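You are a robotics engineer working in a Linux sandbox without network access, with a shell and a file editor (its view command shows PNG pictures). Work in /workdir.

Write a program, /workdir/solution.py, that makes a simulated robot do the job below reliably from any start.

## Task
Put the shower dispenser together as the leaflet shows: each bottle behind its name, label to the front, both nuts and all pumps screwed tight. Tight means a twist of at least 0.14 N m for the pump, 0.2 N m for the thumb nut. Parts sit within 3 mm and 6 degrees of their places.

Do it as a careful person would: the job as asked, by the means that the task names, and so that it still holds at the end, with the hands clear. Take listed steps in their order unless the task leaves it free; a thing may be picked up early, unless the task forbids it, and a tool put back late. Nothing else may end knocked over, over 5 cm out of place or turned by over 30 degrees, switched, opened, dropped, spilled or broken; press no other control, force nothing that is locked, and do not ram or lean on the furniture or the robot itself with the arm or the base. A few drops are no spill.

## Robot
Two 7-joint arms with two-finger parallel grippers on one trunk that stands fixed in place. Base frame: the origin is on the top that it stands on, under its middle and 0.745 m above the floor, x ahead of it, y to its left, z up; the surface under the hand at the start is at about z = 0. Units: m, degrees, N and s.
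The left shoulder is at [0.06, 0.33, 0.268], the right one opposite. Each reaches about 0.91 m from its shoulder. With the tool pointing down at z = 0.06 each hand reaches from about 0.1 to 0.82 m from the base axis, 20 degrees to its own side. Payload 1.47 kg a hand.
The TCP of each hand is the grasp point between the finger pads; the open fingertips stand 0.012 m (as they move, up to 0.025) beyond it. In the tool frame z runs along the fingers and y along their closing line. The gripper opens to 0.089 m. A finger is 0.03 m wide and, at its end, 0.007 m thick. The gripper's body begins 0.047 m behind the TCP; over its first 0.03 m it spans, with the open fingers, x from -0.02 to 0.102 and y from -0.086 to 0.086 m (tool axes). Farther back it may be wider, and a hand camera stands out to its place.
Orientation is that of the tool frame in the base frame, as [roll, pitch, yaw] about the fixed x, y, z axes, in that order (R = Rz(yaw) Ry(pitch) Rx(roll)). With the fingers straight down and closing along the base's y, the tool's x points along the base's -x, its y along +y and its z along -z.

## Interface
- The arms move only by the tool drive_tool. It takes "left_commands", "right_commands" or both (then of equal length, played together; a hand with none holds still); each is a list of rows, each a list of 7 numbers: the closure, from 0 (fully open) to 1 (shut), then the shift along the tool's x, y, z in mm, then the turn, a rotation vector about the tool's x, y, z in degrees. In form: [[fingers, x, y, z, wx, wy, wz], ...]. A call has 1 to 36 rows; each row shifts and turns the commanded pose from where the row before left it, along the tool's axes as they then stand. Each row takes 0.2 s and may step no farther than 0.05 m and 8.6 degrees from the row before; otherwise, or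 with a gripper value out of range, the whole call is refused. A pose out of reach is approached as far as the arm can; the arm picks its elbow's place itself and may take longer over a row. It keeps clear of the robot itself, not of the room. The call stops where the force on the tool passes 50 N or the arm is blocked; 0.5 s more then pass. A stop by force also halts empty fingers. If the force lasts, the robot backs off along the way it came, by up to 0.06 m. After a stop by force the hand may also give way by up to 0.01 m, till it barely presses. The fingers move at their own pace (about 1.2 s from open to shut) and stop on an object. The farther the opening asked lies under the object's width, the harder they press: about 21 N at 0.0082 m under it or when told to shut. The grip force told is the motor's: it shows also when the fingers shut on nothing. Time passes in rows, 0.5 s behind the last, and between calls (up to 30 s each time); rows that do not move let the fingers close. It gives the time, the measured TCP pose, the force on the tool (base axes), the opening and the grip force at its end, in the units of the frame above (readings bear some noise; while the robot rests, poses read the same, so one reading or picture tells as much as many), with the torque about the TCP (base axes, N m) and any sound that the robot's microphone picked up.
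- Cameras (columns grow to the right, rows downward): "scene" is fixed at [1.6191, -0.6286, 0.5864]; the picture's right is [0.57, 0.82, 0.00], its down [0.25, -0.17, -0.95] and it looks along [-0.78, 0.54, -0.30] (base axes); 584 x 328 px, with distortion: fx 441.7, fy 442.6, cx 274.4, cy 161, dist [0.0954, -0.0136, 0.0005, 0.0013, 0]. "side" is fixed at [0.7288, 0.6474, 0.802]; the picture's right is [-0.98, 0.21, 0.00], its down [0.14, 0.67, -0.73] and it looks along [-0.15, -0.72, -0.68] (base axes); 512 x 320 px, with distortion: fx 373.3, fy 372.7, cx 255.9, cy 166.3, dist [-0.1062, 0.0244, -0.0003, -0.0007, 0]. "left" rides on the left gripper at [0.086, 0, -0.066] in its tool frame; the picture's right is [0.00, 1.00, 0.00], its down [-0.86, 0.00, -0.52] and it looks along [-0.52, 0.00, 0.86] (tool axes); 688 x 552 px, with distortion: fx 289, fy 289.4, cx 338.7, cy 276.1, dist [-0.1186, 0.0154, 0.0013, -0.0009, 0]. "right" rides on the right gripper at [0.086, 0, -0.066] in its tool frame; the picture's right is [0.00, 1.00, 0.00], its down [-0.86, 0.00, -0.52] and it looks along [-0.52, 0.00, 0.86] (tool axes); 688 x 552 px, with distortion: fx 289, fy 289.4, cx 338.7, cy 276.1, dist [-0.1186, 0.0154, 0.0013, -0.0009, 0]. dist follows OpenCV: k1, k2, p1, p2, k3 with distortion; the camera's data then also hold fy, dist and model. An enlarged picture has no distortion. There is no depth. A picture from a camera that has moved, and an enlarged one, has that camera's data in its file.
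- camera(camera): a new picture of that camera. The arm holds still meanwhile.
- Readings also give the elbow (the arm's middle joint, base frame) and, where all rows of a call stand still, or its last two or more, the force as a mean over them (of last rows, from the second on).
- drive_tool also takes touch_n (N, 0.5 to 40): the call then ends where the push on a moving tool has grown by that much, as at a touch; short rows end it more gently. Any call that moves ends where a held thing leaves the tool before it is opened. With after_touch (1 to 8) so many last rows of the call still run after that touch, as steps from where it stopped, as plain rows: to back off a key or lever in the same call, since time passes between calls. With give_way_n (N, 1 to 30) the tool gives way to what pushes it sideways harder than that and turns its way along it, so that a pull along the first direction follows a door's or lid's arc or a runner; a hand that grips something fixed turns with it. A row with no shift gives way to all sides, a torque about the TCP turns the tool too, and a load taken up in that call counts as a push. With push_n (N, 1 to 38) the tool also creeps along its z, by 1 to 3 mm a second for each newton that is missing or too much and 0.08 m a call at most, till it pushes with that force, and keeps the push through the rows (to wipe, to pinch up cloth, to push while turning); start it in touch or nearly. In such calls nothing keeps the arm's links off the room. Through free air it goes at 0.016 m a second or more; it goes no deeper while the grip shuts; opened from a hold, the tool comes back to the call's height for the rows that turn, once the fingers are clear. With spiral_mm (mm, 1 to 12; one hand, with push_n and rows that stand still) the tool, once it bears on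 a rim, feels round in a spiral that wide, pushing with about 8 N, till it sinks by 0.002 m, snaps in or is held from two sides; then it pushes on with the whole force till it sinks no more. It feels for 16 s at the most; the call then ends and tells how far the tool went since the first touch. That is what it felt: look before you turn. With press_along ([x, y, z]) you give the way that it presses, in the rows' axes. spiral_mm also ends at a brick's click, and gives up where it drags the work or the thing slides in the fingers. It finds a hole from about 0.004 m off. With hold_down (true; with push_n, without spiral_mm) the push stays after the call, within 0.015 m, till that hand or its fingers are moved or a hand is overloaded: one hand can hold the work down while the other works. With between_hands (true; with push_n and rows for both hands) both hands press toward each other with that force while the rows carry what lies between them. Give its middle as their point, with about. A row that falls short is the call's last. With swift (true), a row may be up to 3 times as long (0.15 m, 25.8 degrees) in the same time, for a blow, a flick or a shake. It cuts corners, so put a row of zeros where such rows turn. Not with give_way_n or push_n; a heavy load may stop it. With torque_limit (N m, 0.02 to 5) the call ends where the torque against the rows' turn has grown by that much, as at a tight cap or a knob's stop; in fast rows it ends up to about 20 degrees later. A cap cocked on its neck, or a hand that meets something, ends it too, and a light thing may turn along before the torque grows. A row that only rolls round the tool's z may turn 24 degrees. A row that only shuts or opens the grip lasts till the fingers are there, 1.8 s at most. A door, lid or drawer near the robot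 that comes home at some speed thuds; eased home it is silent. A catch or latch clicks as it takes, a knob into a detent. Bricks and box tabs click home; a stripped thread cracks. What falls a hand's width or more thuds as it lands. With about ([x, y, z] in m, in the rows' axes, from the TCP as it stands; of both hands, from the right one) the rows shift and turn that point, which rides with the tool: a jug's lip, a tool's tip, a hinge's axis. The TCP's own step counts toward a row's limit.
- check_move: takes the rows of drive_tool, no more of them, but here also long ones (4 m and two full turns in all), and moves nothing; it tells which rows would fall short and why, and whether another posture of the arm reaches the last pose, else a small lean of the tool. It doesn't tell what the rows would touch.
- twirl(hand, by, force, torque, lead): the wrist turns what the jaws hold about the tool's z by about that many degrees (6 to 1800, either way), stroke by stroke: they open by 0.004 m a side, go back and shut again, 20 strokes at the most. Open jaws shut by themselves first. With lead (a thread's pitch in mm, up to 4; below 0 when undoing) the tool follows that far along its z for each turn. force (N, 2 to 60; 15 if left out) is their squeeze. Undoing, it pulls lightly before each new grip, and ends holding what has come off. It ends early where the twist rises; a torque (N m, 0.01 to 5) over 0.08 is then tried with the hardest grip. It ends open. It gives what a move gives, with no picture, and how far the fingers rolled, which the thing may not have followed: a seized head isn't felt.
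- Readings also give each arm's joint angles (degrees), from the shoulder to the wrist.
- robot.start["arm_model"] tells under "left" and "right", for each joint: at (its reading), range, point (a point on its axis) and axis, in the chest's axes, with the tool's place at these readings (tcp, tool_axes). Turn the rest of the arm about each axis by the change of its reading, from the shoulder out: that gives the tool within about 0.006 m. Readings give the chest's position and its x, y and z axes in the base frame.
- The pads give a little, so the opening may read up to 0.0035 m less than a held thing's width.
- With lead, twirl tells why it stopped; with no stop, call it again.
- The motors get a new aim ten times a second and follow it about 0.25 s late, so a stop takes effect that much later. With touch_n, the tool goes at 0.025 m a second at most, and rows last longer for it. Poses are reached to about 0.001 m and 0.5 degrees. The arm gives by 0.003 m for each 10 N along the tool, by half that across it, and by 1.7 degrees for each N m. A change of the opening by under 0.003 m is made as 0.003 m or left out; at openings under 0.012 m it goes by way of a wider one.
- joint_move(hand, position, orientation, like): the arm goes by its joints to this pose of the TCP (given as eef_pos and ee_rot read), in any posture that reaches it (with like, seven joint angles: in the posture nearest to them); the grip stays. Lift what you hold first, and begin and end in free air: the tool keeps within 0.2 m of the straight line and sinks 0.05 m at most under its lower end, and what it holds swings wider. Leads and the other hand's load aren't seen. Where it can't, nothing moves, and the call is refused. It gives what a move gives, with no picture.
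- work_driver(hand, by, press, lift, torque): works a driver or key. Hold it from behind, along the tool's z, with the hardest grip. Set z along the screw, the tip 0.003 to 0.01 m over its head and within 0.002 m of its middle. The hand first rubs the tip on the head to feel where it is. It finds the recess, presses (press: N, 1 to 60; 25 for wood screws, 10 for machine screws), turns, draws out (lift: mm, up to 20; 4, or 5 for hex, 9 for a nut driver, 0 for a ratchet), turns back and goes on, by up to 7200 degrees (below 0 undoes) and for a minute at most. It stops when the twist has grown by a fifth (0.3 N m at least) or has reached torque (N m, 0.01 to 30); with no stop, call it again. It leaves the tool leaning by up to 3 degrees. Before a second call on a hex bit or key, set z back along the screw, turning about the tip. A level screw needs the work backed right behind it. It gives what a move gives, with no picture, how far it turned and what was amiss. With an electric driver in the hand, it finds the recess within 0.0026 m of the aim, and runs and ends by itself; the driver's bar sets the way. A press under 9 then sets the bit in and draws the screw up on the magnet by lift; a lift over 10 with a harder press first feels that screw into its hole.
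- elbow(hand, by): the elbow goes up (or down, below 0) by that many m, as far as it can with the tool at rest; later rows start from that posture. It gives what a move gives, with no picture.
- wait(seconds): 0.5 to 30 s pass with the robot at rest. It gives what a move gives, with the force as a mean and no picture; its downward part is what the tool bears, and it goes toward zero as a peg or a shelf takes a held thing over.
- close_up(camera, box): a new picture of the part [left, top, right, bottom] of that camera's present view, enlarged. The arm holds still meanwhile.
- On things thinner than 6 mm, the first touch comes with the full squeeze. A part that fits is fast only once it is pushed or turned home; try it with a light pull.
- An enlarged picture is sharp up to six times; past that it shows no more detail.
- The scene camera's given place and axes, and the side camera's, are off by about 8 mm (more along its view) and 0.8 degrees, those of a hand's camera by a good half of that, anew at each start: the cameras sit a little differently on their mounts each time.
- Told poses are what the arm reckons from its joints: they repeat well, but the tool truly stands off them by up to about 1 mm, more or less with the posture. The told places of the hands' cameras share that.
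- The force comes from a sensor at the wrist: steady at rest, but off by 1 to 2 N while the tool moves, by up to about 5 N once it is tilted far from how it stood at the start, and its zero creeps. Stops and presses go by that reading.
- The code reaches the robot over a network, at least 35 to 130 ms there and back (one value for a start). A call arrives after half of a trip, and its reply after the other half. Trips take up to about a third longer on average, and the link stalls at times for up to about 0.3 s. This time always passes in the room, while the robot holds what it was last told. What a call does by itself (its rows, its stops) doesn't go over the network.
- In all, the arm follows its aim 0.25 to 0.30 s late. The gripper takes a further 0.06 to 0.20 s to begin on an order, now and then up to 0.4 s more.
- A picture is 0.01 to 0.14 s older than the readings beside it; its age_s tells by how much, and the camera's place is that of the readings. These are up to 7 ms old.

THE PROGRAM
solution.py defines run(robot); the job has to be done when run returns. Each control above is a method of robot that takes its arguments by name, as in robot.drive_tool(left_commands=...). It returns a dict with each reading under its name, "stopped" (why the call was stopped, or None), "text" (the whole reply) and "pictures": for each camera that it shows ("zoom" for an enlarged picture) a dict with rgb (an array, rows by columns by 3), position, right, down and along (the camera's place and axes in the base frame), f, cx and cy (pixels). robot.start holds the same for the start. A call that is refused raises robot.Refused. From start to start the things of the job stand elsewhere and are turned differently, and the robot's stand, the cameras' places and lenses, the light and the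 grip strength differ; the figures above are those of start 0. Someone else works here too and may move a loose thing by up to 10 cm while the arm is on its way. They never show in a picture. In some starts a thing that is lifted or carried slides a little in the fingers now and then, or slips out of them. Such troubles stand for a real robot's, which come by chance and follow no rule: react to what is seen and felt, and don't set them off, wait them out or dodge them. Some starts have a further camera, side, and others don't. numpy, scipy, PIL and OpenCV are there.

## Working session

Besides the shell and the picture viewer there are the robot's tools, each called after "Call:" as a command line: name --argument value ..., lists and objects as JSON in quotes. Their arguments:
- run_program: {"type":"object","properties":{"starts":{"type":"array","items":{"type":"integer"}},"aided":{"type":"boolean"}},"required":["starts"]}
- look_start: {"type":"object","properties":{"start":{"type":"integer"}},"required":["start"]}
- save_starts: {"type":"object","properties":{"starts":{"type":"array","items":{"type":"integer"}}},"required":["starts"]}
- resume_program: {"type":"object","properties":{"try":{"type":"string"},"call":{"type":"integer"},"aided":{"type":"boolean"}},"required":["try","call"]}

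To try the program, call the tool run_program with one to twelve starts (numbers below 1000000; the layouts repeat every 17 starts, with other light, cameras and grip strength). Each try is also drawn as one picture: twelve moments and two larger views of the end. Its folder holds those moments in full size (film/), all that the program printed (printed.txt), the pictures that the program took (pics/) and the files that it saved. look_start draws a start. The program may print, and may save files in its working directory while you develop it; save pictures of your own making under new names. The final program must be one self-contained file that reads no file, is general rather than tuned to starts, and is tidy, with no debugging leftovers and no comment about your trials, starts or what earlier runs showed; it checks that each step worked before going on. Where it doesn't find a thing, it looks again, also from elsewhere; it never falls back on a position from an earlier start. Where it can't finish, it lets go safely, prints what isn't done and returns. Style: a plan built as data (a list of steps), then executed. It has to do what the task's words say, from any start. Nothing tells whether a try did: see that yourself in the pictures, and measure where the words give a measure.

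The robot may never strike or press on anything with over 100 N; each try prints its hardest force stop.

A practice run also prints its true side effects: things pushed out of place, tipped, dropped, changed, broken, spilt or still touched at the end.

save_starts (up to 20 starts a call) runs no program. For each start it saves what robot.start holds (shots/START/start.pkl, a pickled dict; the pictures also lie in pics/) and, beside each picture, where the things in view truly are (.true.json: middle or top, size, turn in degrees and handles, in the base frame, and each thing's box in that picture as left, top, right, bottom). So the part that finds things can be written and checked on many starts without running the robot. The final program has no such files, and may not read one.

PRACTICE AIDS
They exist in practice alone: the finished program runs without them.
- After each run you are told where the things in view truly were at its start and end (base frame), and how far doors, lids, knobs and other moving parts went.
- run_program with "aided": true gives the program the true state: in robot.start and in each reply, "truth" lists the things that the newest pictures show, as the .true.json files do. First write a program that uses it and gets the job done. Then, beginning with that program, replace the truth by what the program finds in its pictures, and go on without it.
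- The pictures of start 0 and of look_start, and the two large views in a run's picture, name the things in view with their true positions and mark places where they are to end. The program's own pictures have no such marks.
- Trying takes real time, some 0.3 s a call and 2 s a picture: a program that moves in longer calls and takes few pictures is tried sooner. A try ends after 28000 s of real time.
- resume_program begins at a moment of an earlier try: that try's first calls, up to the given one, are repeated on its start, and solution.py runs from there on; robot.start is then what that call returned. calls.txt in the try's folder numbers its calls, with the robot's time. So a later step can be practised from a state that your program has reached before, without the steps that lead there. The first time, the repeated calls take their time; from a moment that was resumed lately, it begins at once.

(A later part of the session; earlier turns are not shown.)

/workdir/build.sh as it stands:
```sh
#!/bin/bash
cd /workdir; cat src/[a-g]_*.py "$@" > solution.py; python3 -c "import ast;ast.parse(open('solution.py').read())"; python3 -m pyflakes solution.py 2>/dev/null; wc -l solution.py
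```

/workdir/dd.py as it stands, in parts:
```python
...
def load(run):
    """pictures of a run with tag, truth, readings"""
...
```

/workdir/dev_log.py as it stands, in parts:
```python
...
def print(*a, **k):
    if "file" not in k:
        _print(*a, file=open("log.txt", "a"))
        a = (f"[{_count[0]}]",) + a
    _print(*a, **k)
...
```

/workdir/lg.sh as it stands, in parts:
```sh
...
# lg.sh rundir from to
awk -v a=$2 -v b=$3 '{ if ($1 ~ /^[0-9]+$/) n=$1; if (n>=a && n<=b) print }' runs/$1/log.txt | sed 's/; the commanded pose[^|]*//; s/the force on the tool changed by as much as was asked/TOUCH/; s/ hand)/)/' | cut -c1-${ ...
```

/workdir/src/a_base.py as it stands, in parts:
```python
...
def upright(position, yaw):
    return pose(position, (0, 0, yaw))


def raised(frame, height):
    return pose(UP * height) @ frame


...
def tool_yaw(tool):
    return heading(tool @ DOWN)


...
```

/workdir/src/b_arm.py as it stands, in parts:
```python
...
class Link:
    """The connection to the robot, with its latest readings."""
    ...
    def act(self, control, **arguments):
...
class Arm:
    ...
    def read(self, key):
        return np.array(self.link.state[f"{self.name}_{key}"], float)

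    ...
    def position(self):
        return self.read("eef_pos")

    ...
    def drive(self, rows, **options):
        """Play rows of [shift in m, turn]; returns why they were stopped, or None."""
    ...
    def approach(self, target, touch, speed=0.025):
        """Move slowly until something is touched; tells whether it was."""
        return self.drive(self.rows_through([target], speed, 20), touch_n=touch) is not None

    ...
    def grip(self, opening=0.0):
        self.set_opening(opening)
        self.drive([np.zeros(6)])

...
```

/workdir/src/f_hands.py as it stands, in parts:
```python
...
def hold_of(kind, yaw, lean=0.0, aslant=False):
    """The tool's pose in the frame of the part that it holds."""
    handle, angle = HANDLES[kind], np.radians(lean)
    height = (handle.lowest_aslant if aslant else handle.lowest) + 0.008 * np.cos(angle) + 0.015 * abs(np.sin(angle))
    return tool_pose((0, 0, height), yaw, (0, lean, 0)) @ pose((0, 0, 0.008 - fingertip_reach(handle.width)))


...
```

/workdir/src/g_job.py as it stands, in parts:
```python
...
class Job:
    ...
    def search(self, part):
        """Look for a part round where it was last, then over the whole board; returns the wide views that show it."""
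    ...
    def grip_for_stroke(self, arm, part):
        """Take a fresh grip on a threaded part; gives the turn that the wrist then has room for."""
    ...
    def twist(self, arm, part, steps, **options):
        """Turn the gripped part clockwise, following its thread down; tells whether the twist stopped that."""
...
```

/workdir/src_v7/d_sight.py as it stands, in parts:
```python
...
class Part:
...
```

```bash
cd /workdir && grep "# end" runs/037_start48/log.txt; awk '/STEP set pump 2/,/STEP set pump 3/' runs/037_start48/log.txt | sed 's/; the commanded pose[^|]*//; s/the force on the tool changed by as much as was asked/TOUCH/; s/ hand)/)/' | cut -c1-260
```

```text
  # end shampoo bottle [1.1, -71.7, 12.0, 0.0, -0.0, 0.6]
  # end shower gel bottle [1.8, -0.6, 12.7, 0.0, -0.0, -0.4]
  # end hand soap bottle [1.2, 69.9, 11.9, 0.0, -0.0, -2.3]
  # end locking bar [-0.5, -0.1, 116.1, -0.0, 0.0, -0.2]
  # end thumb nut 1 [0.0, -122.7, 122.5, -0.0, -0.0, -102.6]
  # end thumb nut 2 [0.1, 122.2, 122.7, 0.0, 0.0, -91.6]
  # end pump 1 [-0.1, -70.3, 130.4, -0.0, 0.0, 4.8]
  # end pump 2 [-0.1, -0.2, 130.5, 0.0, 0.0, 1.8]
  # end pump 3 [0.1, 69.9, 131.1, 0.0, 0.0, 3.7]
  # STEP set pump 2 on its thread
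317 648 r drive 5 {'swift': 1.0} [0.5176, -0.0996, 0.3202] [-180.0, 0.1, 15.8] F [-0.1, 0.2, 0.2] M [-0.02, 0.0, 0.0] op 0.0439 0.1 j [39, -13, 2, 10] 
318 650 r joint 0  [0.2995, -0.42, 0.4001] [179.9, 0.0, -20.4] F [0.0, 0.2, 0.1] M [-0.03, 0.01, -0.01] op 0.0439 0.1 j [-20, 0, 0, 0] 
319 651 l drive 2 {'swift': 1.0} [0.2797, 0.3003, 0.4202] [-179.8, -0.1, -7.8] F [-0.3, -0.1, 0.2] M [0.03, -0.06, 0.0] op 0.0484 0.0 j [8, 0, 0, 0] 
320 654 l joint 0  [0.5596, 0.2406, 0.32] [-179.9, -0.1, 90.2] F [-0.8, 0.0, 0.1] M [0.01, -0.12, 0.0] op 0.0484 0.1 j [8, 2, 0, 100] 
321 656 l drive 5  [0.5598, 0.2404, 0.2228] [-179.9, -0.1, 90.1] F [-0.3, -0.1, -0.1] M [0.02, -0.04, 0.0] op 0.0484 0.1 j [8, 2, 0, 100] 
322 camera left take<fit_part
  # recheck pump 2 0.82 {'pump 2': 0.82} [0.4, -0.6, 0.0, 0.0, 0.0, 0.9]
323 657 l drive 2  [0.5607, 0.2409, 0.2185] [-180.0, -0.1, 90.6] F [-0.4, -0.1, 0.1] M [0.01, -0.06, 0.0] op 0.0484 0.1 j [8, 2, 0, 101] 
324 660 l drive 16 {'touch_n': 5.0} [0.5606, 0.2414, 0.1481] [-180.0, -0.1, 90.6] F [-0.6, 0.2, 0.0] M [-0.02, -0.1, 0.01] op 0.0484 0.0 j [8, 2, 0, 101] 
325 662 l drive 1  [0.5609, 0.2411, 0.1486] [179.8, 0.2, 90.6] F [-0.2, -0.4, -0.3] M [0.04, -0.06, 0.0] op 0.0328 23.0 j [8, 2, 0, 101] 
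326 665 l drive 10  [0.5605, 0.2414, 0.2633] [179.8, 0.2, 90.6] F [-0.5, -0.4, -0.3] M [0.08, -0.08, 0.0] op 0.0328 22.9 j [8, 2, 0, 101] 
327 668 l drive 15  [0.5157, -0.0296, 0.299] [179.7, 0.1, -2.1] F [-0.7, 0.2, -0.4] M [-0.03, -0.11, 0.0] op 0.0328 23.2 j [23, 20, -7, 40] 
328 camera left look_at_load<seat
  # in_fingers pump 2 None {'pump 2': 0.14} [-1.0, -0.3, -0.1, 0.1, 0.2, -0.0]
  # follow_holder holder None {'holder': 0.95} [0.3, 0.9, 0.0, 0.0, -0.0, -0.0]
329 670 l drive 2  [0.5177, -0.0284, 0.2886] [179.7, 0.1, -2.0] F [-0.2, -0.2, -0.4] M [0.03, -0.03, 0.0] op 0.0328 22.8 j [23, 19, -7, 40] 
330 671 l drive 6 {'touch_n': 2.0} [0.5175, -0.0285, 0.266] [179.7, 0.1, -2.0] F [-0.2, -0.2, -0.5] M [0.04, -0.03, 0.0] op 0.0328 23.5 j [23, 19, -7, 40] 
331 674 l drive 12 {'touch_n': 5.0} [0.5173, -0.0285, 0.2146] [179.7, 0.1, -2.5] F [-0.3, -0.3, -0.5] M [0.04, -0.05, 0.01] op 0.0328 23.0 j [23, 19, -8, 40] 
332 camera left look_at_load<seat
  # in_fingers pump 2 None {'pump 2': 0.16} [-0.2, -0.4, -0.0, -0.2, 0.3, 0.1]
  # follow_neck shower gel bottle None {'shower gel bottle': 0.57} [-0.4, -0.4, 0.0, 0.0, -0.0, -0.0]
333 676 l drive 4  [0.516, -0.0291, 0.1866] [179.9, -0.4, -2.6] F [-0.1, -0.4, -0.4] M [0.07, -0.03, 0.01] op 0.0328 23.2 j [23, 18, -8, 41] 
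334 678 l drive 7 {'touch_n': 3.0} [0.5163, -0.0289, 0.1737] [179.9, -0.4, -2.6] F [0.0, 0.0, 0.5] M [0.02, -0.01, 0.01] op 0.0328 23.1 j [23, 18, -9, 41] stopped in row 7 (left): TOUCH
335 679 l drive 1  [0.5163, -0.0289, 0.1736] [179.9, -0.4, -2.6] F [-0.1, -0.1, -0.2] M [0.03, -0.02, 0.01] op 0.0436 0.1 j [23, 18, -9, 41] 
336 681 l drive 4  [0.5157, -0.0293, 0.2339] [179.9, -0.4, -2.6] F [-0.5, 0.0, 0.2] M [0.01, -0.08, 0.0] op 0.0436 0.0 j [23, 19, -8, 40] 
337 camera left check<fit_part
  # follow_holder holder None {'holder': 0.95} [-0.3, 0.0, 0.0, 0.0, -0.0, -0.0]
  # recheck pump 2 0.82 {'pump 2': 0.82} [1.5, 0.1, 0.0, 0.0, 0.0, 0.4]
  # STEP screw pump 2 tight
338 682 l drive 3 {'swift': 1.0} [0.5172, -0.0287, 0.2291] [-179.9, 0.2, 13.5] F [0.2, -0.3, 0.1] M [0.07, 0.02, 0.0] op 0.0436 0.1 j [25, 16, -6, 56] 
339 camera left screw<go
  # recheck pump 2 0.84 {'pump 2': 0.84} [0.2, 0.3, 0.0, 0.0, 0.0, 0.8]
340 683 l drive 3 {'swift': 1.0} [0.5172, -0.0292, 0.2161] [180.0, 0.1, 14.5] F [0.0, 0.5, -0.1] M [-0.06, -0.01, 0.0] op 0.0436 0.0 j [25, 16, -7, 57] 
341 686 l drive 10 {'touch_n': 5.0} [0.5177, -0.0286, 0.1733] [-179.9, 0.1, 14.5] F [0.0, 0.0, 0.1] M [0.01, -0.01, 0.0] op 0.0436 0.1 j [25, 16, -7, 57] 
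342 687 l drive 1  [0.5176, -0.0285, 0.1731] [180.0, 0.1, 14.5] F [0.1, 0.0, 0.2] M [0.0, 0.0, 0.0] op 0.0328 22.7 j [25, 16, -7, 57] 
343 690 l drive 11 {'torque_limit': 0.12} [0.5165, -0.0285, 0.1717] [179.9, -0.4, -170.1] F [-4.0, 0.6, 0.5] M [-0.04, 0.0, 0.03] op 0.0328 23.4 j [1, 46, -25, -116] 
344 691 l drive 1  [0.5176, -0.0287, 0.1717] [179.7, 0.1, -169.7] F [-0.3, -0.1, 0.1] M [0.03, -0.05, 0.0] op 0.0439 0.0 j [2, 46, -25, -116] 
345 695 l drive 16 {'swift': 1.0} [0.5173, -0.0282, 0.2134] [179.8, 0.0, 10.1] F [-0.1, -0.4, -0.4] M [0.07, -0.01, 0.0] op 0.0439 0.0 j [24, 17, -7, 53] 
346 698 l drive 10 {'touch_n': 5.0} [0.5172, -0.0285, 0.1714] [179.8, 0.0, 10.0] F [-0.3, 0.0, 0.1] M [0.0, -0.04, 0.0] op 0.0439 0.0 j [24, 17, -8, 53] 
347 699 l drive 1  [0.5172, -0.0285, 0.1713] [179.8, 0.0, 10.0] F [-0.3, 0.1, 0.3] M [-0.01, -0.03, 0.0] op 0.0328 22.6 j [24, 17, -8, 53] 
348 703 l drive 10 {'torque_limit': 0.12} [0.5164, -0.0287, 0.1702] [-180.0, -0.3, -170.1] F [-4.2, 0.7, 1.0] M [-0.04, 0.03, 0.02] op 0.0328 22.9 j [0, 48, -26, -116] 
349 704 l drive 1  [0.5164, -0.0286, 0.1702] [-179.9, -0.3, -170.3] F [-0.2, 0.1, -0.1] M [0.01, -0.04, -0.01] op 0.0439 0.1 j [0, 48, -26, -116] 
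350 708 l drive 17 {'swift': 1.0} [0.5176, -0.0286, 0.2119] [180.0, -0.2, 10.2] F [-0.1, -0.4, 0.2] M [0.07, 0.0, 0.0] op 0.0439 0.1 j [23, 18, -8, 53] 
351 711 l drive 10 {'touch_n': 5.0} [0.5176, -0.0283, 0.1702] [180.0, -0.2, 10.1] F [-0.2, 0.1, 0.0] M [-0.01, -0.03, 0.01] op 0.0439 0.0 j [23, 18, -9, 54] 
352 712 l drive 1  [0.5176, -0.0284, 0.1705] [180.0, -0.2, 10.1] F [-0.3, 0.2, 0.2] M [-0.02, -0.04, 0.01] op 0.0328 22.8 j [23, 18, -9, 54] 
353 714 l drive 10 {'torque_limit': 0.12} [0.5159, -0.0289, 0.1692] [179.9, -0.1, -170.4] F [-6.6, 1.2, 3.9] M [0.01, 0.07, 0.03] op 0.0328 22.8 j [-1, 49, -27, -115] 
354 716 l drive 1  [0.5159, -0.0288, 0.1692] [179.9, -0.2, -170.7] F [-0.4, -0.3, 0.1] M [0.06, -0.06, 0.0] op 0.0439 0.0 j [-1, 49, -27, -116] 
355 720 l drive 17 {'swift': 1.0} [0.5177, -0.0291, 0.2104] [-179.9, 0.0, 10.0] F [-0.1, -0.2, -0.4] M [0.05, -0.01, 0.0] op 0.0439 0.0 j [22, 19, -8, 53] 
356 723 l drive 10 {'touch_n': 5.0} [0.5179, -0.0285, 0.1683] [-179.9, 0.0, 10.0] F [-0.3, -0.1, -0.4] M [0.03, -0.05, 0.01] op 0.0439 0.1 j [23, 18, -9, 54] 
357 724 l drive 1  [0.5181, -0.0283, 0.1691] [180.0, 0.0, 10.0] F [-0.1, -0.1, 0.0] M [-0.06, -0.05, 0.0] op 0.0328 22.6 j [23, 19, -9, 54] 
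358 729 l drive 24 {'torque_limit': 0.12} [0.5156, -0.0294, 0.168] [179.9, -0.1, -145.9] F [-1.5, -0.9, -0.3] M [0.01, -0.06, -0.14] op 0.0328 22.8 j [2, 46, -25, -92] stopped in row 19 (left): the torque grew by the amount asked
359 730 l drive 1  [0.5156, -0.0294, 0.168] [180.0, -0.1, -145.3] F [0.1, 0.0, -0.1] M [0.01, 0.0, 0.0] op 0.0439 0.1 j [2, 46, -24, -92] 
360 734 l drive 16 {'swift': 1.0} [0.5175, -0.029, 0.2105] [179.9, 0.1, 34.2] F [-0.4, -0.3, -0.5] M [0.06, -0.07, 0.0] op 0.0439 0.0 j [25, 16, -7, 76] 
361 737 l drive 10 {'touch_n': 5.0} [0.5179, -0.0291, 0.1678] [179.9, 0.2, 34.1] F [-0.4, -0.2, -0.1] M [0.04, -0.05, -0.01] op 0.0439 0.0 j [25, 16, -7, 77] 
362 738 l drive 1  [0.5179, -0.0291, 0.1681] [179.9, 0.1, 34.1] F [-0.4, -0.2, -0.1] M [0.03, -0.07, -0.01] op 0.0328 23.5 j [25, 16, -7, 77] 
363 740 l drive 36 {'torque_limit': 0.17} [0.5176, -0.0291, 0.168] [179.7, 0.0, 28.3] F [-0.5, -0.1, 0.4] M [0.05, -0.08, 0.0] op 0.0328 23.1 j [24, 17, -8, 71] stopped in row 5 (left): the torque grew by the amount asked
364 741 l drive 3  [0.5177, -0.0291, 0.1679] [179.6, 0.1, 19.8] F [-1.0, -0.4, 0.4] M [0.03, -0.11, 0.24] op 0.0328 22.7 j [23, 18, -8, 63] 
365 742 l drive 1  [0.5177, -0.029, 0.1679] [179.6, 0.1, 19.3] F [-0.9, -0.2, 0.1] M [0.05, -0.13, 0.02] op 0.0439 0.0 j [23, 18, -8, 63] 
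366 744 l drive 4  [0.5176, -0.0298, 0.2283] [179.8, 0.0, 19.3] F [-0.3, -0.2, 0.0] M [0.05, -0.05, 0.0] op 0.0439 0.0 j [23, 18, -7, 62] 
367 camera left check<screw
  # follow_holder holder None {'holder': 0.94} [0.0, 0.0, 0.0, -0.0, -0.0, -0.0]
  # recheck pump 2 0.86 {'pump 2': 0.86} [0.1, -0.1, 0.8, -0.0, -0.0, -0.7]
  # turned 715
  # STEP set pump 3 on its thread
```

```bash
cd /workdir && for s in 47 48 49 50 51 52 53 54; do echo == $s; grep "# end pump" runs/037_start$s/log.txt | cut -c1-80; grep -E "drive (3|25)  " runs/037_start$s/log.txt | grep -E "op 0.0(32|2[3-6])" | sed -E 's/.*drive ([0-9]+) .*M (\[[^]]*\]) op ([0-9. ]*) j.*/\1 \2 \3/' | tr '\n' ';'; echo; done
```

```text
== 47
  # end pump 1 [-0.1, -70.0, 131.2, 0.0, 0.0, 0.6]
  # end pump 2 [-0.0, 0.1, 130.6, 0.0, 0.0, -14.0]
  # end pump 3 [-0.0, 70.1, 130.9, 0.0, 0.0, 1.5]
25 [-0.07, 0.01, 0.09] 0.0261 26.2;25 [0.02, 0.05, 0.25] 0.0257 25.8;3 [-0.09, -0.01, 0.26] 0.0328 25.5;3 [-0.01, -0.03, 0.25] 0.0328 26.7;3 [-0.11, -0.04, 0.24] 0.0328 26.0;
== 48
  # end pump 1 [-0.1, -70.3, 130.4, -0.0, 0.0, 4.8]
  # end pump 2 [-0.1, -0.2, 130.5, 0.0, 0.0, 1.8]
  # end pump 3 [0.1, 69.9, 131.1, 0.0, 0.0, 3.7]
25 [-0.02, 0.03, 0.19] 0.0256 22.9;25 [0.02, -0.07, 0.08] 0.026 22.8;3 [-0.06, -0.02, 0.18] 0.0328 23.3;3 [0.03, -0.11, 0.24] 0.0328 22.7;3 [0.03, -0.04, 0.2] 0.0328 23.0;
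== 49
  # end pump 1 [0.2, -70.2, 131.2, 0.0, 0.0, 0.9]
  # end pump 2 [0.2, -0.1, 130.8, 0.0, 0.0, 1.3]
  # end pump 3 [0.2, 70.0, 130.9, 0.0, 0.0, 1.7]
25 [0.0, 0.01, 0.23] 0.0256 27.7;25 [0.01, 0.02, 0.15] 0.0256 28.2;3 [-0.11, 0.07, 0.24] 0.0328 28.2;3 [-0.08, 0.06, 0.25] 0.0328 27.9;3 [-0.18, 0.03, 0.24] 0.0328 28.7;
== 50
  # end pump 1 [-0.2, -69.8, 131.3, 0.0, 0.0, 0.6]
  # end pump 2 [-0.2, 0.2, 130.9, 0.0, 0.0, 1.9]
  # end pump 3 [-0.3, 70.2, 130.8, 0.0, 0.0, 3.8]
25 [-0.01, 0.04, 0.12] 0.026 28.3;25 [-0.04, -0.01, 0.24] 0.0256 28.4;3 [-0.08, 0.0, 0.22] 0.0328 28.3;3 [-0.06, -0.02, 0.24] 0.0328 28.1;3 [-0.1, 0.0, 0.24] 0.0328 27.6;
== 51
  # end pump 1 [0.1, -69.6, 131.3, 0.0, 0.0, -0.7]
  # end pump 2 [0.0, 0.3, 130.7, 0.0, 0.0, 0.8]
  # end pump 3 [0.1, 70.1, 131.3, 0.0, 0.0, 0.6]
25 [-0.2, -0.12, 0.16] 0.0253 24.8;25 [-0.18, -0.1, 0.12] 0.0256 24.9;3 [-0.17, -0.13, 0.27] 0.0328 25.1;3 [-0.06, -0.11, 0.26] 0.0328 24.7;3 [-0.05, -0.11, 0.26] 0.0328 24.5;
== 52
  # end pump 1 [0.2, -69.8, 131.7, 0.0, 0.0, -0.6]
  # end pump 2 [0.1, 0.2, 131.1, 0.0, 0.0, 1.4]
  # end pump 3 [-0.0, 70.2, 131.2, 0.0, 0.0, 3.1]
25 [0.04, -0.02, 0.04] 0.0259 27.8;25 [-0.04, -0.04, 0.29] 0.0256 28.2;3 [0.0, -0.03, 0.25] 0.0328 28.1;3 [-0.01, -0.06, 0.25] 0.0328 28.1;3 [-0.03, -0.06, 0.23] 0.0328 27.9;
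== 53
  # end pump 1 [0.4, -69.7, 131.5, 0.0, 0.0, 0.1]
  # end pump 2 [0.4, 0.2, 131.3, 0.0, 0.0, 0.9]
  # end pump 3 [0.3, 70.1, 131.2, 0.0, 0.0, 1.0]
25 [0.03, 0.04, 0.18] 0.026 28.2;25 [-0.17, 0.08, 0.23] 0.0257 28.1;3 [-0.15, 0.08, 0.24] 0.0328 27.7;3 [-0.1, 0.08, 0.22] 0.0328 28.0;3 [-0.04, 0.05, 0.25] 0.0328 27.8;
== 54
  # end pump 1 [0.1, -69.9, 131.0, -0.0, -0.0, 0.5]
  # end pump 2 [0.0, 0.0, 131.1, -0.0, -0.0, 1.0]
  # end pump 3 [0.0, 70.0, 131.5, -0.0, -0.0, 0.0]
25 [0.03, -0.02, 0.25] 0.0255 27.7;25 [0.07, 0.0, 0.26] 0.0255 27.6;3 [0.02, -0.01, 0.24] 0.0329 28.1;3 [-0.03, 0.06, 0.25] 0.0329 27.7;3 [-0.05, 0.09, 0.22] 0.0329 27.6;
```

```bash
cd /workdir && cat > t50.py <<'EOF'
import re,glob,sys,numpy as np
rows=[];grips={}
for f in sorted(glob.glob('runs/*/log.txt')):
    L=open(f).read().split('\n')
    g=[float(m.group(1)) for l in L for m in [re.search(r'op 0\.0[234]\d* ([\d.]+) j',l)] if m and float(m.group(1))>12]
    if g: grips[f.split('/')[1].split('start')[1]]=round(float(np.median(g)),1)
    for i,l in enumerate(L):
        if "'torque_limit': 0.17" in l and 'torque grew' in l:
            n=L[i+1]; n2=L[i+2]; p=L[i-1]
            M=lambda s: float(re.search(r'M \[[^,]*,[^,]*, ([-\d.]+)\]',s).group(1))
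            try: rows.append((f.split('/')[1],l.split()[2],M(n),M(p),M(n2),float(re.search(r'op [\d.]+ ([\d.]+)',n).group(1))))
            except Exception as e: pass
        elif "'torque_limit': 0.17" in l: print('no stop',f,l[:150])
rows.sort(key=lambda r:r[2])
for r in rows[:14]: print(r)
print(len(rows), np.percentile([r[2] for r in rows],[0,5,25,50,75,100]))
print(sorted(grips.items(), key=lambda k:k[1]))
EOF
python3 t50.py
```

```text
('025_start27', 'r', 0.18, 0.0, 0.0, 23.2)
('025_start29', 'l', 0.18, -0.01, -0.02, 20.3)
('037_start48', 'r', 0.18, -0.01, 0.0, 23.3)
('025_start27', 'l', 0.2, 0.01, 0.01, 23.8)
('025_start27', 'l', 0.2, 0.01, 0.01, 23.9)
('032_start0', 'r', 0.2, -0.02, -0.02, 20.7)
('037_start48', 'l', 0.2, 0.0, 0.0, 23.0)
('025_start28', 'l', 0.21, 0.0, 0.0, 27.6)
('032_start0', 'r', 0.21, -0.02, -0.02, 21.0)
('032_start7', 'r', 0.21, 0.0, -0.01, 27.9)
('025_start29', 'l', 0.22, -0.01, 0.0, 20.0)
('027_start34', 'l', 0.22, 0.0, -0.02, 28.1)
('027_start34', 'l', 0.22, -0.02, -0.01, 28.4)
('027_start35', 'l', 0.22, 0.0, -0.01, 27.7)
78 [0.18   0.2    0.2225 0.24   0.25   0.27  ]
[('11', 19.9), ('29', 20.0), ('0', 20.9), ('19', 21.0), ('32', 21.9), ('1', 22.9), ('10', 22.9), ('48', 22.9), ('23', 23.9), ('27', 23.9), ('6', 24.8), ('9', 24.9), ('51', 24.9), ('5', 25.0), ('47', 25.9), ('33', 26.8), ('13', 26.9), ('18', 27.7), ('26', 27.7), ('12', 27.8), ('14', 27.8), ('30', 27.8), ('49', 27.8), ('15', 27.9), ('2', 27.9), ('3', 27.9), ('4', 27.9), ('16', 27.9), ('17', 27.9), ('8', 27.9), ('21', 27.9), ('22', 27.9), ('28', 27.9), ('31', 27.9), ('34', 27.9), ('35', 27.9), ('36', 27.9), ('37', 27.9), ('40', 27.9), ('46', 27.9), ('50', 27.9), ('52', 27.9), ('53', 27.9), ('54', 27.9), ('7', 28.0)]
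```

```bash
cd /workdir && ls pics v | head -60; ls start0/pics; ls shots | head -30; cat shots/0/pics/*scene*.true.json | head -c 2500
```

```text
pics:

v:
a.png
b.png
case_1_0.pk
case_1_1.pk
case_1_13.pk
case_1_15.pk
case_1_20.pk
case_1_30.pk
case_1_31.pk
case_1_33.pk
case_1_37.pk
case_1_39.pk
case_1_4.pk
case_1_43.pk
case_1_49.pk
case_1_51.pk
case_1_55.pk
case_1_58.pk
case_1_59.pk
case_1_8.pk
case_1_9.pk
case_2_5.pk
mc1.txt
mc2.txt
mc_nut.txt
n1.txt
sol_planner.py
u.png
000_left.json
000_left.png
000_right.json
000_right.png
000_scene.json
000_scene.png
000_side.json
000_side.png
0
1
10
11
12
13
14
15
16
2
3
4
5
6
7
8
9
{"time_s": 0.0, "things": [{"name": "shampoo bottle", "centre": [0.56, -0.288, 0.075], "size": [0.05, 0.05, 0.131], "yaw": 96.0, "tilt": 0, "foot_top_z": [0.009, 0.14], "box": [142, 199, 169, 248]}, {"name": "shower gel bottle", "centre": [0.47, -0.23, 0.075], "size": [0.05, 0.05, 0.131], "yaw": 82.0, "tilt": 0, "foot_top_z": [0.009, 0.14], "box": [153, 185, 176, 231]}, {"name": "hand soap bottle", "centre": [0.642, -0.324, 0.075], "size": [0.05, 0.05, 0.131], "yaw": 167.0, "tilt": 0, "foot_top_z": [0.009, 0.14], "box": [140, 213, 166, 269]}, {"name": "locking bar", "centre": [0.655, -0.03, 0.024], "size": [0.274, 0.044, 0.006], "yaw": 90.0, "tilt": 0, "foot_top_z": [0.021, 0.027], "box": [210, 216, 300, 248]}, {"name": "pump", "centre": [0.635, 0.247, 0.091], "size": [0.033, 0.048, 0.14], "yaw": -180.0, "tilt": 0, "foot_top_z": [0.021, 0.161], "box": [322, 166, 336, 209]}, {"name": "pump", "centre": [0.56, 0.247, 0.091], "size": [0.033, 0.048, 0.14], "yaw": -180.0, "tilt": 0, "foot_top_z": [0.021, 0.161], "box": [307, 159, 320, 201]}, {"name": "pump", "centre": [0.485, 0.247, 0.091], "size": [0.033, 0.048, 0.14], "yaw": -180.0, "tilt": 0, "foot_top_z":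 [0.021, 0.161], "box": [293, 154, 306, 194]}, {"name": "thumb nut", "centre": [0.65, 0.16, 0.017], "size": [0.025, 0.025, 0.016], "yaw": 90.0, "tilt": 0, "foot_top_z": [0.009, 0.025], "box": [305, 213, 313, 220]}, {"name": "thumb nut", "centre": [0.57, 0.16, 0.017], "size": [0.025, 0.025, 0.016], "yaw": 90.0, "tilt": 0, "foot_top_z": [0.009, 0.025], "box": [289, 205, 297, 211]}, {"name": "shower dispenser leaflet", "centre": [0.235, 0.001, 0.133], "size": [0.42, 0.193, 0.265], "yaw": 105.0, "tilt": 0, "foot_top_z": [0.0, 0.265], "box": [137, 109, 262, 215]}, {"name": "dispenser holder", "centre": [0.515, -0.03, 0.077], "size": [0.28, 0.09, 0.136], "yaw": 90.0, "tilt": 0, "foot_top_z": [0.009, 0.145], "box": [185, 169, 279, 234]}, {"name": "beige work board", "centre": [0.56, -0.03, 0.061], "size": [0.72, 0.29, 0.121], "yaw": 90.0, "tilt": 0, "foot_top_z": [0.0, 0.121], "box": [102, 163, 362, 288]}]}
```

```bash
cd /workdir && ls runs/037_start47/ runs/037_start47/pics | head -40; ls runs/00* -d; ls runs/002*/ 
```

```text
runs/037_start47/:
calls.txt
film
film.png
log.txt
pics
printed.txt
solution.py
truth.jsonl

runs/037_start47/pics:
000_left.json
000_left.png
000_right.json
000_right.png
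000_scene.json
000_scene.png
000_side.json
000_side.png
006_right.json
006_right.png
009_right.json
009_right.png
011_right.json
011_right.png
013_right.json
013_right.png
020_left.json
020_left.png
023_left.json
023_left.png
025_left.json
025_left.png
027_left.json
027_left.png
031_left.json
031_left.png
034_left.json
034_left.png
036_left.json
runs/002_start0
runs/003_start0
runs/004_start0
runs/005_start0
runs/006_start0
runs/007_start0
runs/008_start0
runs/009_start0
calls.txt
film.png
printed.txt
solution.py
```

View /workdir/runs/037_start47/film.png

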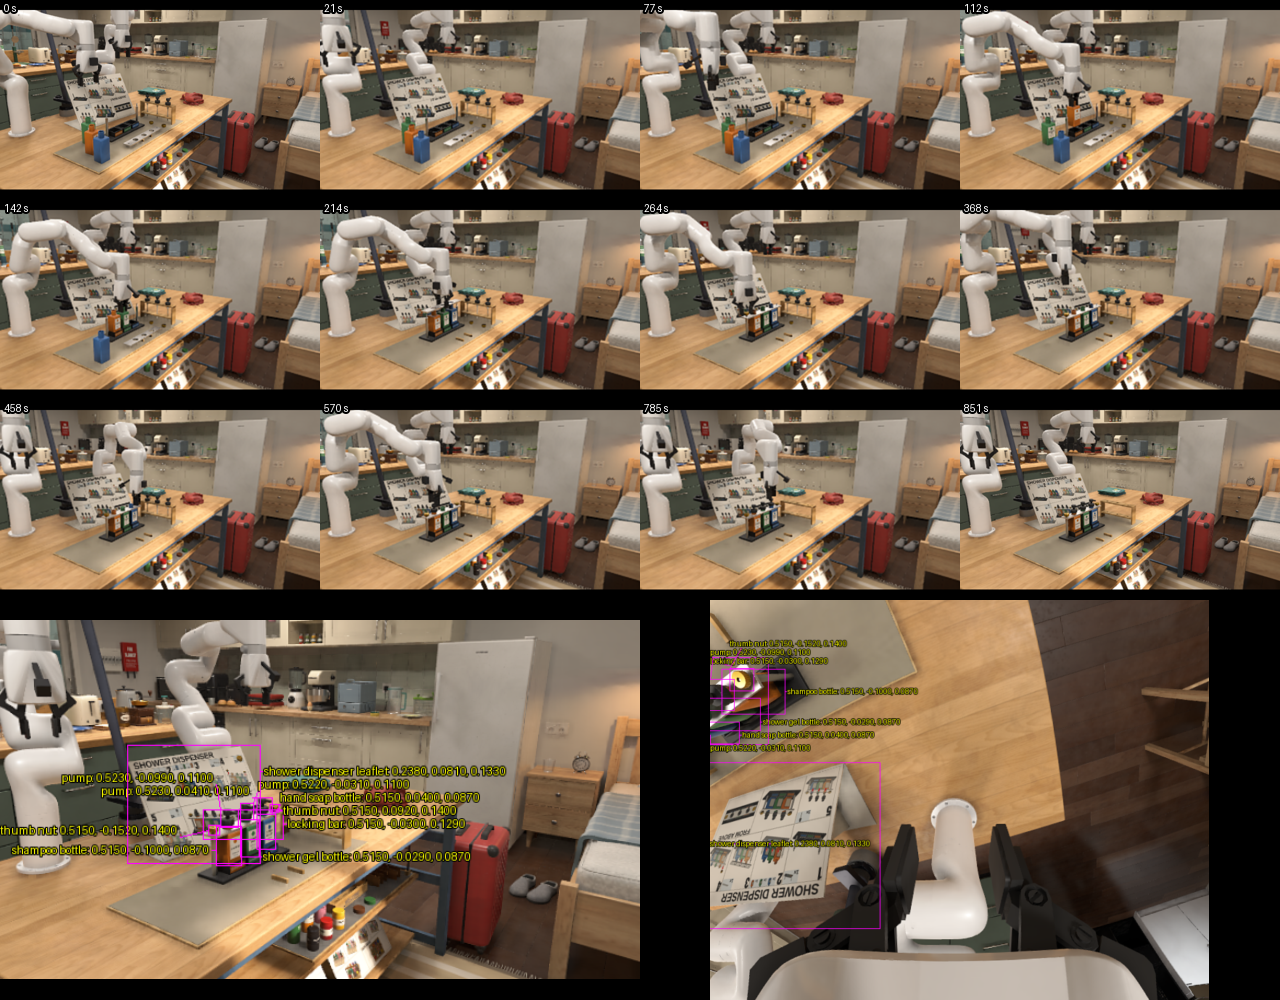

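```bash
cd /workdir && cat > t51.py <<'EOF'
import json,glob,numpy as np,cv2
best=[]
c=np.array([0.238,0.081,0.133])
for f in sorted(glob.glob('runs/037_start47/pics/*.json')):
    j=json.load(open(f))
    if 'position' not in j: continue
    d=c-np.array(j['position']); z=d@j['along']
    if z<=0: continue
    u=d@j['right']/z; v=d@j['down']/z
    best.append((np.hypot(u,v),z,f))
best.sort(); print(best[:6])
f=[b[2] for b in best if 'left' in b[2] or 'right' in b[2]][0]
im=cv2.imread(f.replace('.json','.png'))
cv2.imwrite('v/a.png',cv2.resize(cv2.rotate(im,cv2.ROTATE_180),None,fx=1.8,fy=1.8,interpolation=cv2.INTER_CUBIC))
EOF
python3 t51.py
```

```text
[(np.float64(0.19426213687461683), np.float64(1.53576136), 'runs/037_start47/pics/000_scene.json'), (np.float64(0.39955938247778666), np.float64(1.02728905), 'runs/037_start47/pics/000_side.json'), (np.float64(0.4985757075803611), np.float64(0.38801562000000006), 'runs/037_start47/pics/389_left.json'), (np.float64(0.5297486707509007), np.float64(0.4047878), 'runs/037_start47/pics/023_left.json'), (np.float64(0.549681975177294), np.float64(0.43358863999999997), 'runs/037_start47/pics/011_right.json'), (np.float64(0.5657842311492639), np.float64(0.38826554), 'runs/037_start47/pics/337_left.json')]
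```

View /workdir/v/a.png

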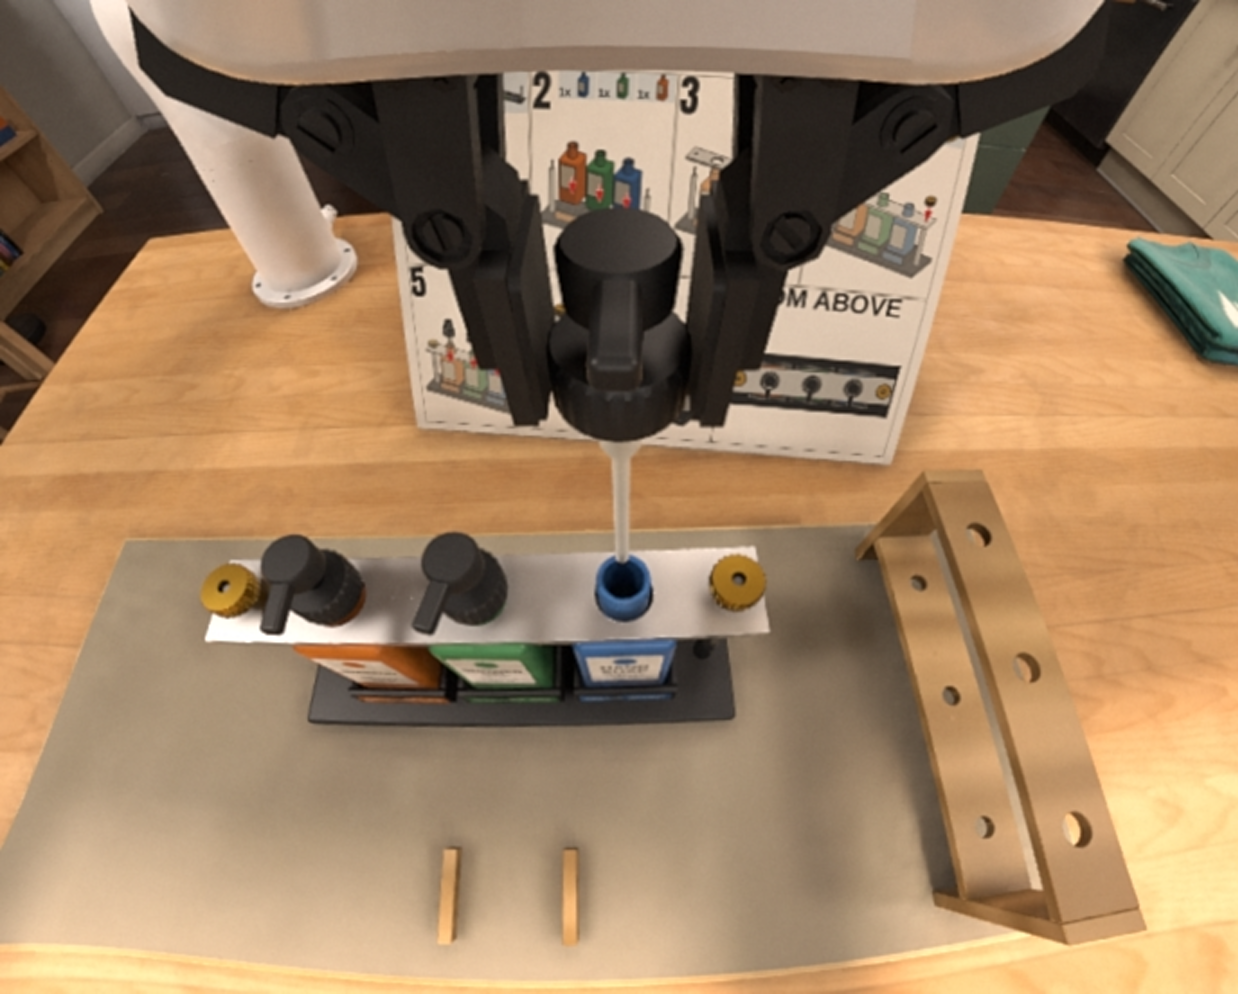

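```bash
cd /workdir && sed -n 298,312p runs/037_start47/calls.txt | cut -c1-150; cat > t52.py <<'EOF'
import re,glob
for f in sorted(glob.glob('runs/*/log.txt')):
    T=open(f).read()
    out=[]
    for m in re.finditer(r'STEP set pump (\d) on its thread(.*?)# turned (\d+)',T,re.S):
        b=m.group(2)
        out.append((m.group(3), 'S' if 'spiral' in b else '-'))
    if out: print(f.split('/')[1],out)
EOF
python3 t52.py; cat dev_exp3.py | head -60
```

```text
298 644.6 s drive_tool
299 646.3 s drive_tool
300 651.8 s drive_tool
301 653.0 s drive_tool
302 654.4 s drive_tool
303 654.5 s camera
304 655.8 s drive_tool
305 655.9 s camera
306 657.1 s drive_tool
307 659.7 s drive_tool
308 660.9 s drive_tool
309 663.9 s drive_tool
310 665.5 s drive_tool
311 669.5 s drive_tool
312 672.1 s drive_tool
020_start0 [('704', 'S'), ('705', 'S'), ('704', 'S')]
020_start6 [('705', '-'), ('705', '-'), ('704', '-')]
025_start21 [('717', '-'), ('718', '-'), ('718', '-')]
025_start22 [('718', '-'), ('715', '-'), ('717', 'S')]
025_start23 [('717', '-'), ('720', '-'), ('717', '-')]
025_start27 [('717', 'S'), ('718', 'S'), ('719', 'S')]
025_start28 [('716', 'S'), ('718', 'S'), ('718', 'S')]
025_start29 [('716', '-'), ('716', 'S'), ('718', '-')]
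025_start31 [('717', '-'), ('717', '-'), ('719', '-')]
027_start15 [('718', '-'), ('719', '-'), ('716', 'S')]
027_start33 [('717', '-'), ('718', '-'), ('717', '-')]
027_start34 [('717', 'S'), ('717', '-'), ('718', '-')]
027_start35 [('718', 'S'), ('718', 'S'), ('718', 'S')]
027_start36 [('718', '-'), ('718', '-'), ('718', '-')]
027_start37 [('717', 'S'), ('718', 'S'), ('716', '-')]
027_start40 [('717', 'S'), ('718', '-'), ('717', '-')]
027_start46 [('718', 'S'), ('717', '-'), ('717', '-')]
032_start0 [('719', '-'), ('718', '-'), ('718', 'S')]
032_start3 [('718', '-'), ('719', '-'), ('718', 'S')]
032_start7 [('720', '-'), ('718', '-'), ('717', 'S')]
037_start47 [('716', '-'), ('731', 'S'), ('717', 'S')]
037_start48 [('718', '-'), ('715', '-'), ('717', '-')]
037_start49 [('718', '-'), ('718', '-'), ('718', '-')]
037_start50 [('718', '-'), ('717', '-'), ('716', '-')]
037_start51 [('718', 'S'), ('718', '-'), ('718', 'S')]
037_start52 [('718', '-'), ('717', 'S'), ('717', '-')]
037_start53 [('718', '-'), ('718', '-'), ('718', 'S')]
037_start54 [('719', '-'), ('716', '-'), ('718', '-')]

def run(robot):
    link = Link(robot); arm = Arm(link, "left"); arm.closure = 1.0
    def say(tag):
        print(tag, arm.position.round(4), round(tool_yaw(arm.tool), 1), "F", arm.read("contact_force"), "M", arm.read("moment"), arm.opening)
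    def truth():
        r = link.act("camera", camera="left")
        print("   ", [(x["name"][:8], x.get("centre"), x.get("yaw"), x.get("tilt")) for x in r["truth"] if x["name"].startswith(("pump", "hand"))][:2])
    say("start")
    print(arm.drive([np.array([0, 0, -0.00003, 0, 0, -3.0])] * 10, torque_limit=0.1)); say("undo"); truth()
    for k in range(5):
        arm.drive([np.array([0, 0, -0.0015, 0, 0, 0])] + [np.zeros(6)] * 4); say("pull"); truth()
```

```bash
cd /workdir && cat > dev_exp4.py <<'EOF'

def run(robot):
    link = Link(robot); arm = Arm(link, "left"); arm.closure = 1.0
    def say(tag, r=None):
        print(tag, (r or "")[:60], arm.position.round(4), round(tool_yaw(arm.tool), 1), "F", arm.read("contact_force"), "M", arm.read("moment"))
    def truth():
        r = link.act("camera", camera="left")
        print("   ", [(x.get("centre"), x.get("yaw"), x.get("tilt")) for x in r["truth"] if x["name"].startswith(("pump", "shower gel")) and abs(x["centre"][1] + 0.03) < 0.02])
    say("start"); truth()
    say("undo", arm.drive([np.array([0, 0, 0, 0, 0, -2.0])] * 10, torque_limit=0.08)); truth()
    say("press", str(arm.approach(raised(arm.aim, -0.003), touch=3, speed=0.003))); truth()
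    say("undo", arm.drive([np.array([0, 0, 0, 0, 0, -2.0])] * 10, torque_limit=0.08)); truth()
    say("fwd", arm.drive([np.array([0, 0, 0, 0, 0, 2.0])] * 20, torque_limit=0.08)); truth()
    say("undo", arm.drive([np.array([0, 0, 0, 0, 0, -2.0])] * 35, torque_limit=0.08)); truth()
EOF
./build.sh dev_exp4.py
```

```text
1946 solution.py
```

Call:
resume_program --try "037_start47" --call 308 --aided true

```text
start 47: the program ran to its end; ended at 681 s after 11 calls; force stops 0; side effects: sd gel pump is still touched; picture: runs/038_start47/film.png
truly, at the start (base frame, m): shampoo bottle middle [0.56, -0.288, 0.075], turned 96.0 degrees; shower gel bottle middle [0.47, -0.23, 0.075], turned 82.0 degrees; hand soap bottle middle [0.645, -0.315, 0.075], turned -92.0 degrees; locking bar middle [0.655, -0.03, 0.024], turned 90.0 degrees; pump middle [0.635, 0.247, 0.091], turned -180.0 degrees; pump middle [0.56, 0.247, 0.091], turned -180.0 degrees; pump middle [0.485, 0.247, 0.091], turned -180.0 degrees; thumb nut middle [0.658, 0.16, 0.017], turned 86.0 degrees; thumb nut middle [0.57, 0.16, 0.017], turned 90.0 degrees; dispenser holder middle [0.515, -0.03, 0.077], turned 90.0 degrees; shower dispenser leaflet middle [0.238, 0.081, 0.133], turned 83.0 degrees; beige work board middle [0.56, -0.03, 0.061], turned 90.0 degrees
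truly, at the end (base frame, m): shampoo bottle middle [0.515, -0.1, 0.087], turned 88.0 degrees; shower gel bottle middle [0.516, -0.031, 0.087], turned 91.0 degrees; hand soap bottle middle [0.515, 0.04, 0.087], turned 90.0 degrees; locking bar middle [0.515, -0.03, 0.129], turned 90.0 degrees; pump middle [0.635, 0.248, 0.091], turned -180.0 degrees; pump middle [0.519, -0.025, 0.117], turned 156.0 degrees; pump middle [0.522, -0.099, 0.11], turned 91.0 degrees; thumb nut middle [0.515, -0.152, 0.14], turned -25.0 degrees; thumb nut middle [0.515, 0.092, 0.14], turned 106.0 degrees; dispenser holder middle [0.515, -0.03, 0.077], turned 90.0 degrees; beige work board middle [0.56, -0.03, 0.061], turned 90.0 degrees; shower dispenser leaflet middle [0.238, 0.081, 0.133], turned 83.0 degrees
start  [ 0.5168 -0.0301  0.1737] 12.8 F [0.3 0.3 0.8] M [-0.04  0.04  0.01]
    [([0.516, -0.03, 0.087], 90.0, 0), ([0.523, -0.031, 0.116], 87.0, 0)]
undo  [ 0.5168 -0.0297  0.1737] 32.5 F [0.2 0.2 0.1] M [-0.03  0.02  0.01]
    [([0.516, -0.03, 0.087], 90.0, 0), ([0.523, -0.029, 0.116], 106.0, 0)]
press True [ 0.5172 -0.0304  0.1739] 32.5 F [0.  0.6 0.4] M [-0.03  0.04  0.  ]
    [([0.516, -0.031, 0.087], 90.0, 0), ([0.523, -0.029, 0.116], 106.0, 0)]
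undo  [ 0.5166 -0.0305  0.1741] 52.8 F [ 0.   0.4 -0.3] M [-0.05  0.01  0.  ]
    [([0.516, -0.031, 0.087], 90.0, 1), ([0.522, -0.027, 0.116], 127.0, 0)]
fwd  [ 0.5167 -0.0303  0.1738] 12.9 F [-0.9  1.1  0.3] M [0.1  0.06 0.02]
    [([0.516, -0.03, 0.087], 89.0, 1), ([0.523, -0.031, 0.116], 87.0, 0)]
undo  [ 0.5166 -0.0301  0.1742] 82.4 F [ 0.   0.2 -0.1] M [-0.01  0.03  0.  ]
    [([0.516, -0.031, 0.087], 91.0, 1), ([0.519, -0.025, 0.117], 156.0, 0)]
```

```bash
cd /workdir && cat > dev_exp4.py <<'EOF'

def run(robot):
    link = Link(robot); arm = Arm(link, "right"); arm.closure = 1.0
    def say(tag, r=None):
        t = link.act("camera", camera="right")["truth"]
        print(tag, (r or "")[:30], round(tool_yaw(arm.tool), 1), "Mz", arm.read("moment")[2], [x.get("yaw") for x in t if x["name"].startswith(("pump", "shampoo")) and abs(x["centre"][1] + 0.1) < 0.02])
    say("start")
    for k in range(12):
        say("fwd", arm.drive([np.array([0, 0, 0, 0, 0, 3.0])]))
    arm.grip(0.045); say("open")
EOF
./build.sh dev_exp4.py
```

```text
1942 solution.py
```

Call:
resume_program --try "037_start48" --call 311 --aided true

```text
start 48: the program ran to its end; ended at 653 s after 27 calls; force stops 0; side effects: none; picture: runs/039_start48/film.png
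truly, at the start (base frame, m): shampoo bottle middle [0.56, -0.288, 0.075], turned 96.0 degrees; shower gel bottle middle [0.47, -0.23, 0.075], turned 82.0 degrees; hand soap bottle middle [0.65, -0.346, 0.075], turned 94.0 degrees; locking bar middle [0.655, -0.03, 0.024], turned 90.0 degrees; pump middle [0.635, 0.247, 0.091], turned -180.0 degrees; pump middle [0.56, 0.247, 0.091], turned -180.0 degrees; pump middle [0.485, 0.247, 0.091], turned -180.0 degrees; thumb nut middle [0.65, 0.16, 0.017], turned 90.0 degrees; thumb nut middle [0.569, 0.142, 0.017], turned 69.0 degrees; shower dispenser leaflet middle [0.226, 0.042, 0.133], turned 95.0 degrees; dispenser holder middle [0.515, -0.03, 0.077], turned 90.0 degrees; beige work board middle [0.56, -0.03, 0.061], turned 90.0 degrees
truly, at the end (base frame, m): shampoo bottle middle [0.515, -0.1, 0.087], turned 88.0 degrees; shower gel bottle middle [0.515, -0.029, 0.087], turned 90.0 degrees; hand soap bottle middle [0.515, 0.041, 0.087], turned 90.0 degrees; locking bar middle [0.515, -0.03, 0.129], turned 90.0 degrees; pump middle [0.635, 0.247, 0.091], turned -180.0 degrees; pump middle [0.56, 0.247, 0.091], turned -180.0 degrees; pump middle [0.523, -0.1, 0.11], turned 89.0 degrees; thumb nut middle [0.515, 0.092, 0.14], turned 90.0 degrees; thumb nut middle [0.515, -0.152, 0.14], turned 40.0 degrees; dispenser holder middle [0.515, -0.03, 0.077], turned 90.0 degrees; beige work board middle [0.56, -0.03, 0.061], turned 90.0 degrees; shower dispenser leaflet middle [0.226, 0.042, 0.133], turned 95.0 degrees
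start  29.0 Mz -0.01 [90.0, 107.0]
fwd  26.2 Mz 0.17 [88.0, 104.0]
fwd  23.5 Mz 0.17 [88.0, 101.0]
fwd  20.2 Mz 0.18 [88.0, 99.0]
fwd  17.3 Mz 0.2 [88.0, 97.0]
fwd  14.3 Mz 0.19 [88.0, 95.0]
fwd  11.5 Mz 0.19 [88.0, 95.0]
fwd  8.4 Mz 0.15 [88.0, 95.0]
fwd  5.3 Mz 0.23 [88.0, 95.0]
fwd  2.5 Mz 0.25 [88.0, 92.0]
fwd  -0.3 Mz 0.24 [88.0, 89.0]
fwd  -3.6 Mz 0.31 [88.0, 88.0]
fwd  -6.2 Mz 0.28 [88.0, 88.0]
open  -6.8 Mz -0.01 [88.0, 89.0]
```

```bash
cd /workdir && cat > dev_exp4.py <<'EOF'

MODE = "press"
def run(robot):
    job = Job.__new__(Job); link = job.link = Link(robot); arm = Arm(link, "left"); arm.closure = 1.0
    part = Part("pump 2", "pump", "black", upright((0.5167, -0.0303, 0.1731 - hold_of("pump", 0)[2, 3]), -2.3))
    def say(tag, r=None):
        t = link.act("camera", camera="left")["truth"]
        print(tag, r, round(part.screwed), arm.position[2], round(tool_yaw(arm.tool), 1), "Fz", arm.read("contact_force")[2], "Mz", arm.read("moment")[2], [x.get("yaw") for x in t if x["name"].startswith(("pump", "shower gel")) and abs(x["centre"][1] + 0.03) < 0.02])
    say("start")
    if MODE == "press":
        arm.drive([np.zeros(6)] * 5, push_n=5); say("pressed")
    room = 185
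    for k in range(6):
        fast = int(np.clip(654 - part.screwed, 0, room) // 18)
        snug = job.twist(arm, part, [18] * fast + [4] * int((room - 18 * fast) // 4), torque_limit=0.12)
        say("stroke", snug)
        if snug: break
        room = job.grip_for_stroke(arm, part)
    arm.grip(0.045)
EOF
./build.sh dev_exp4.py
```

```text
1951 solution.py
```

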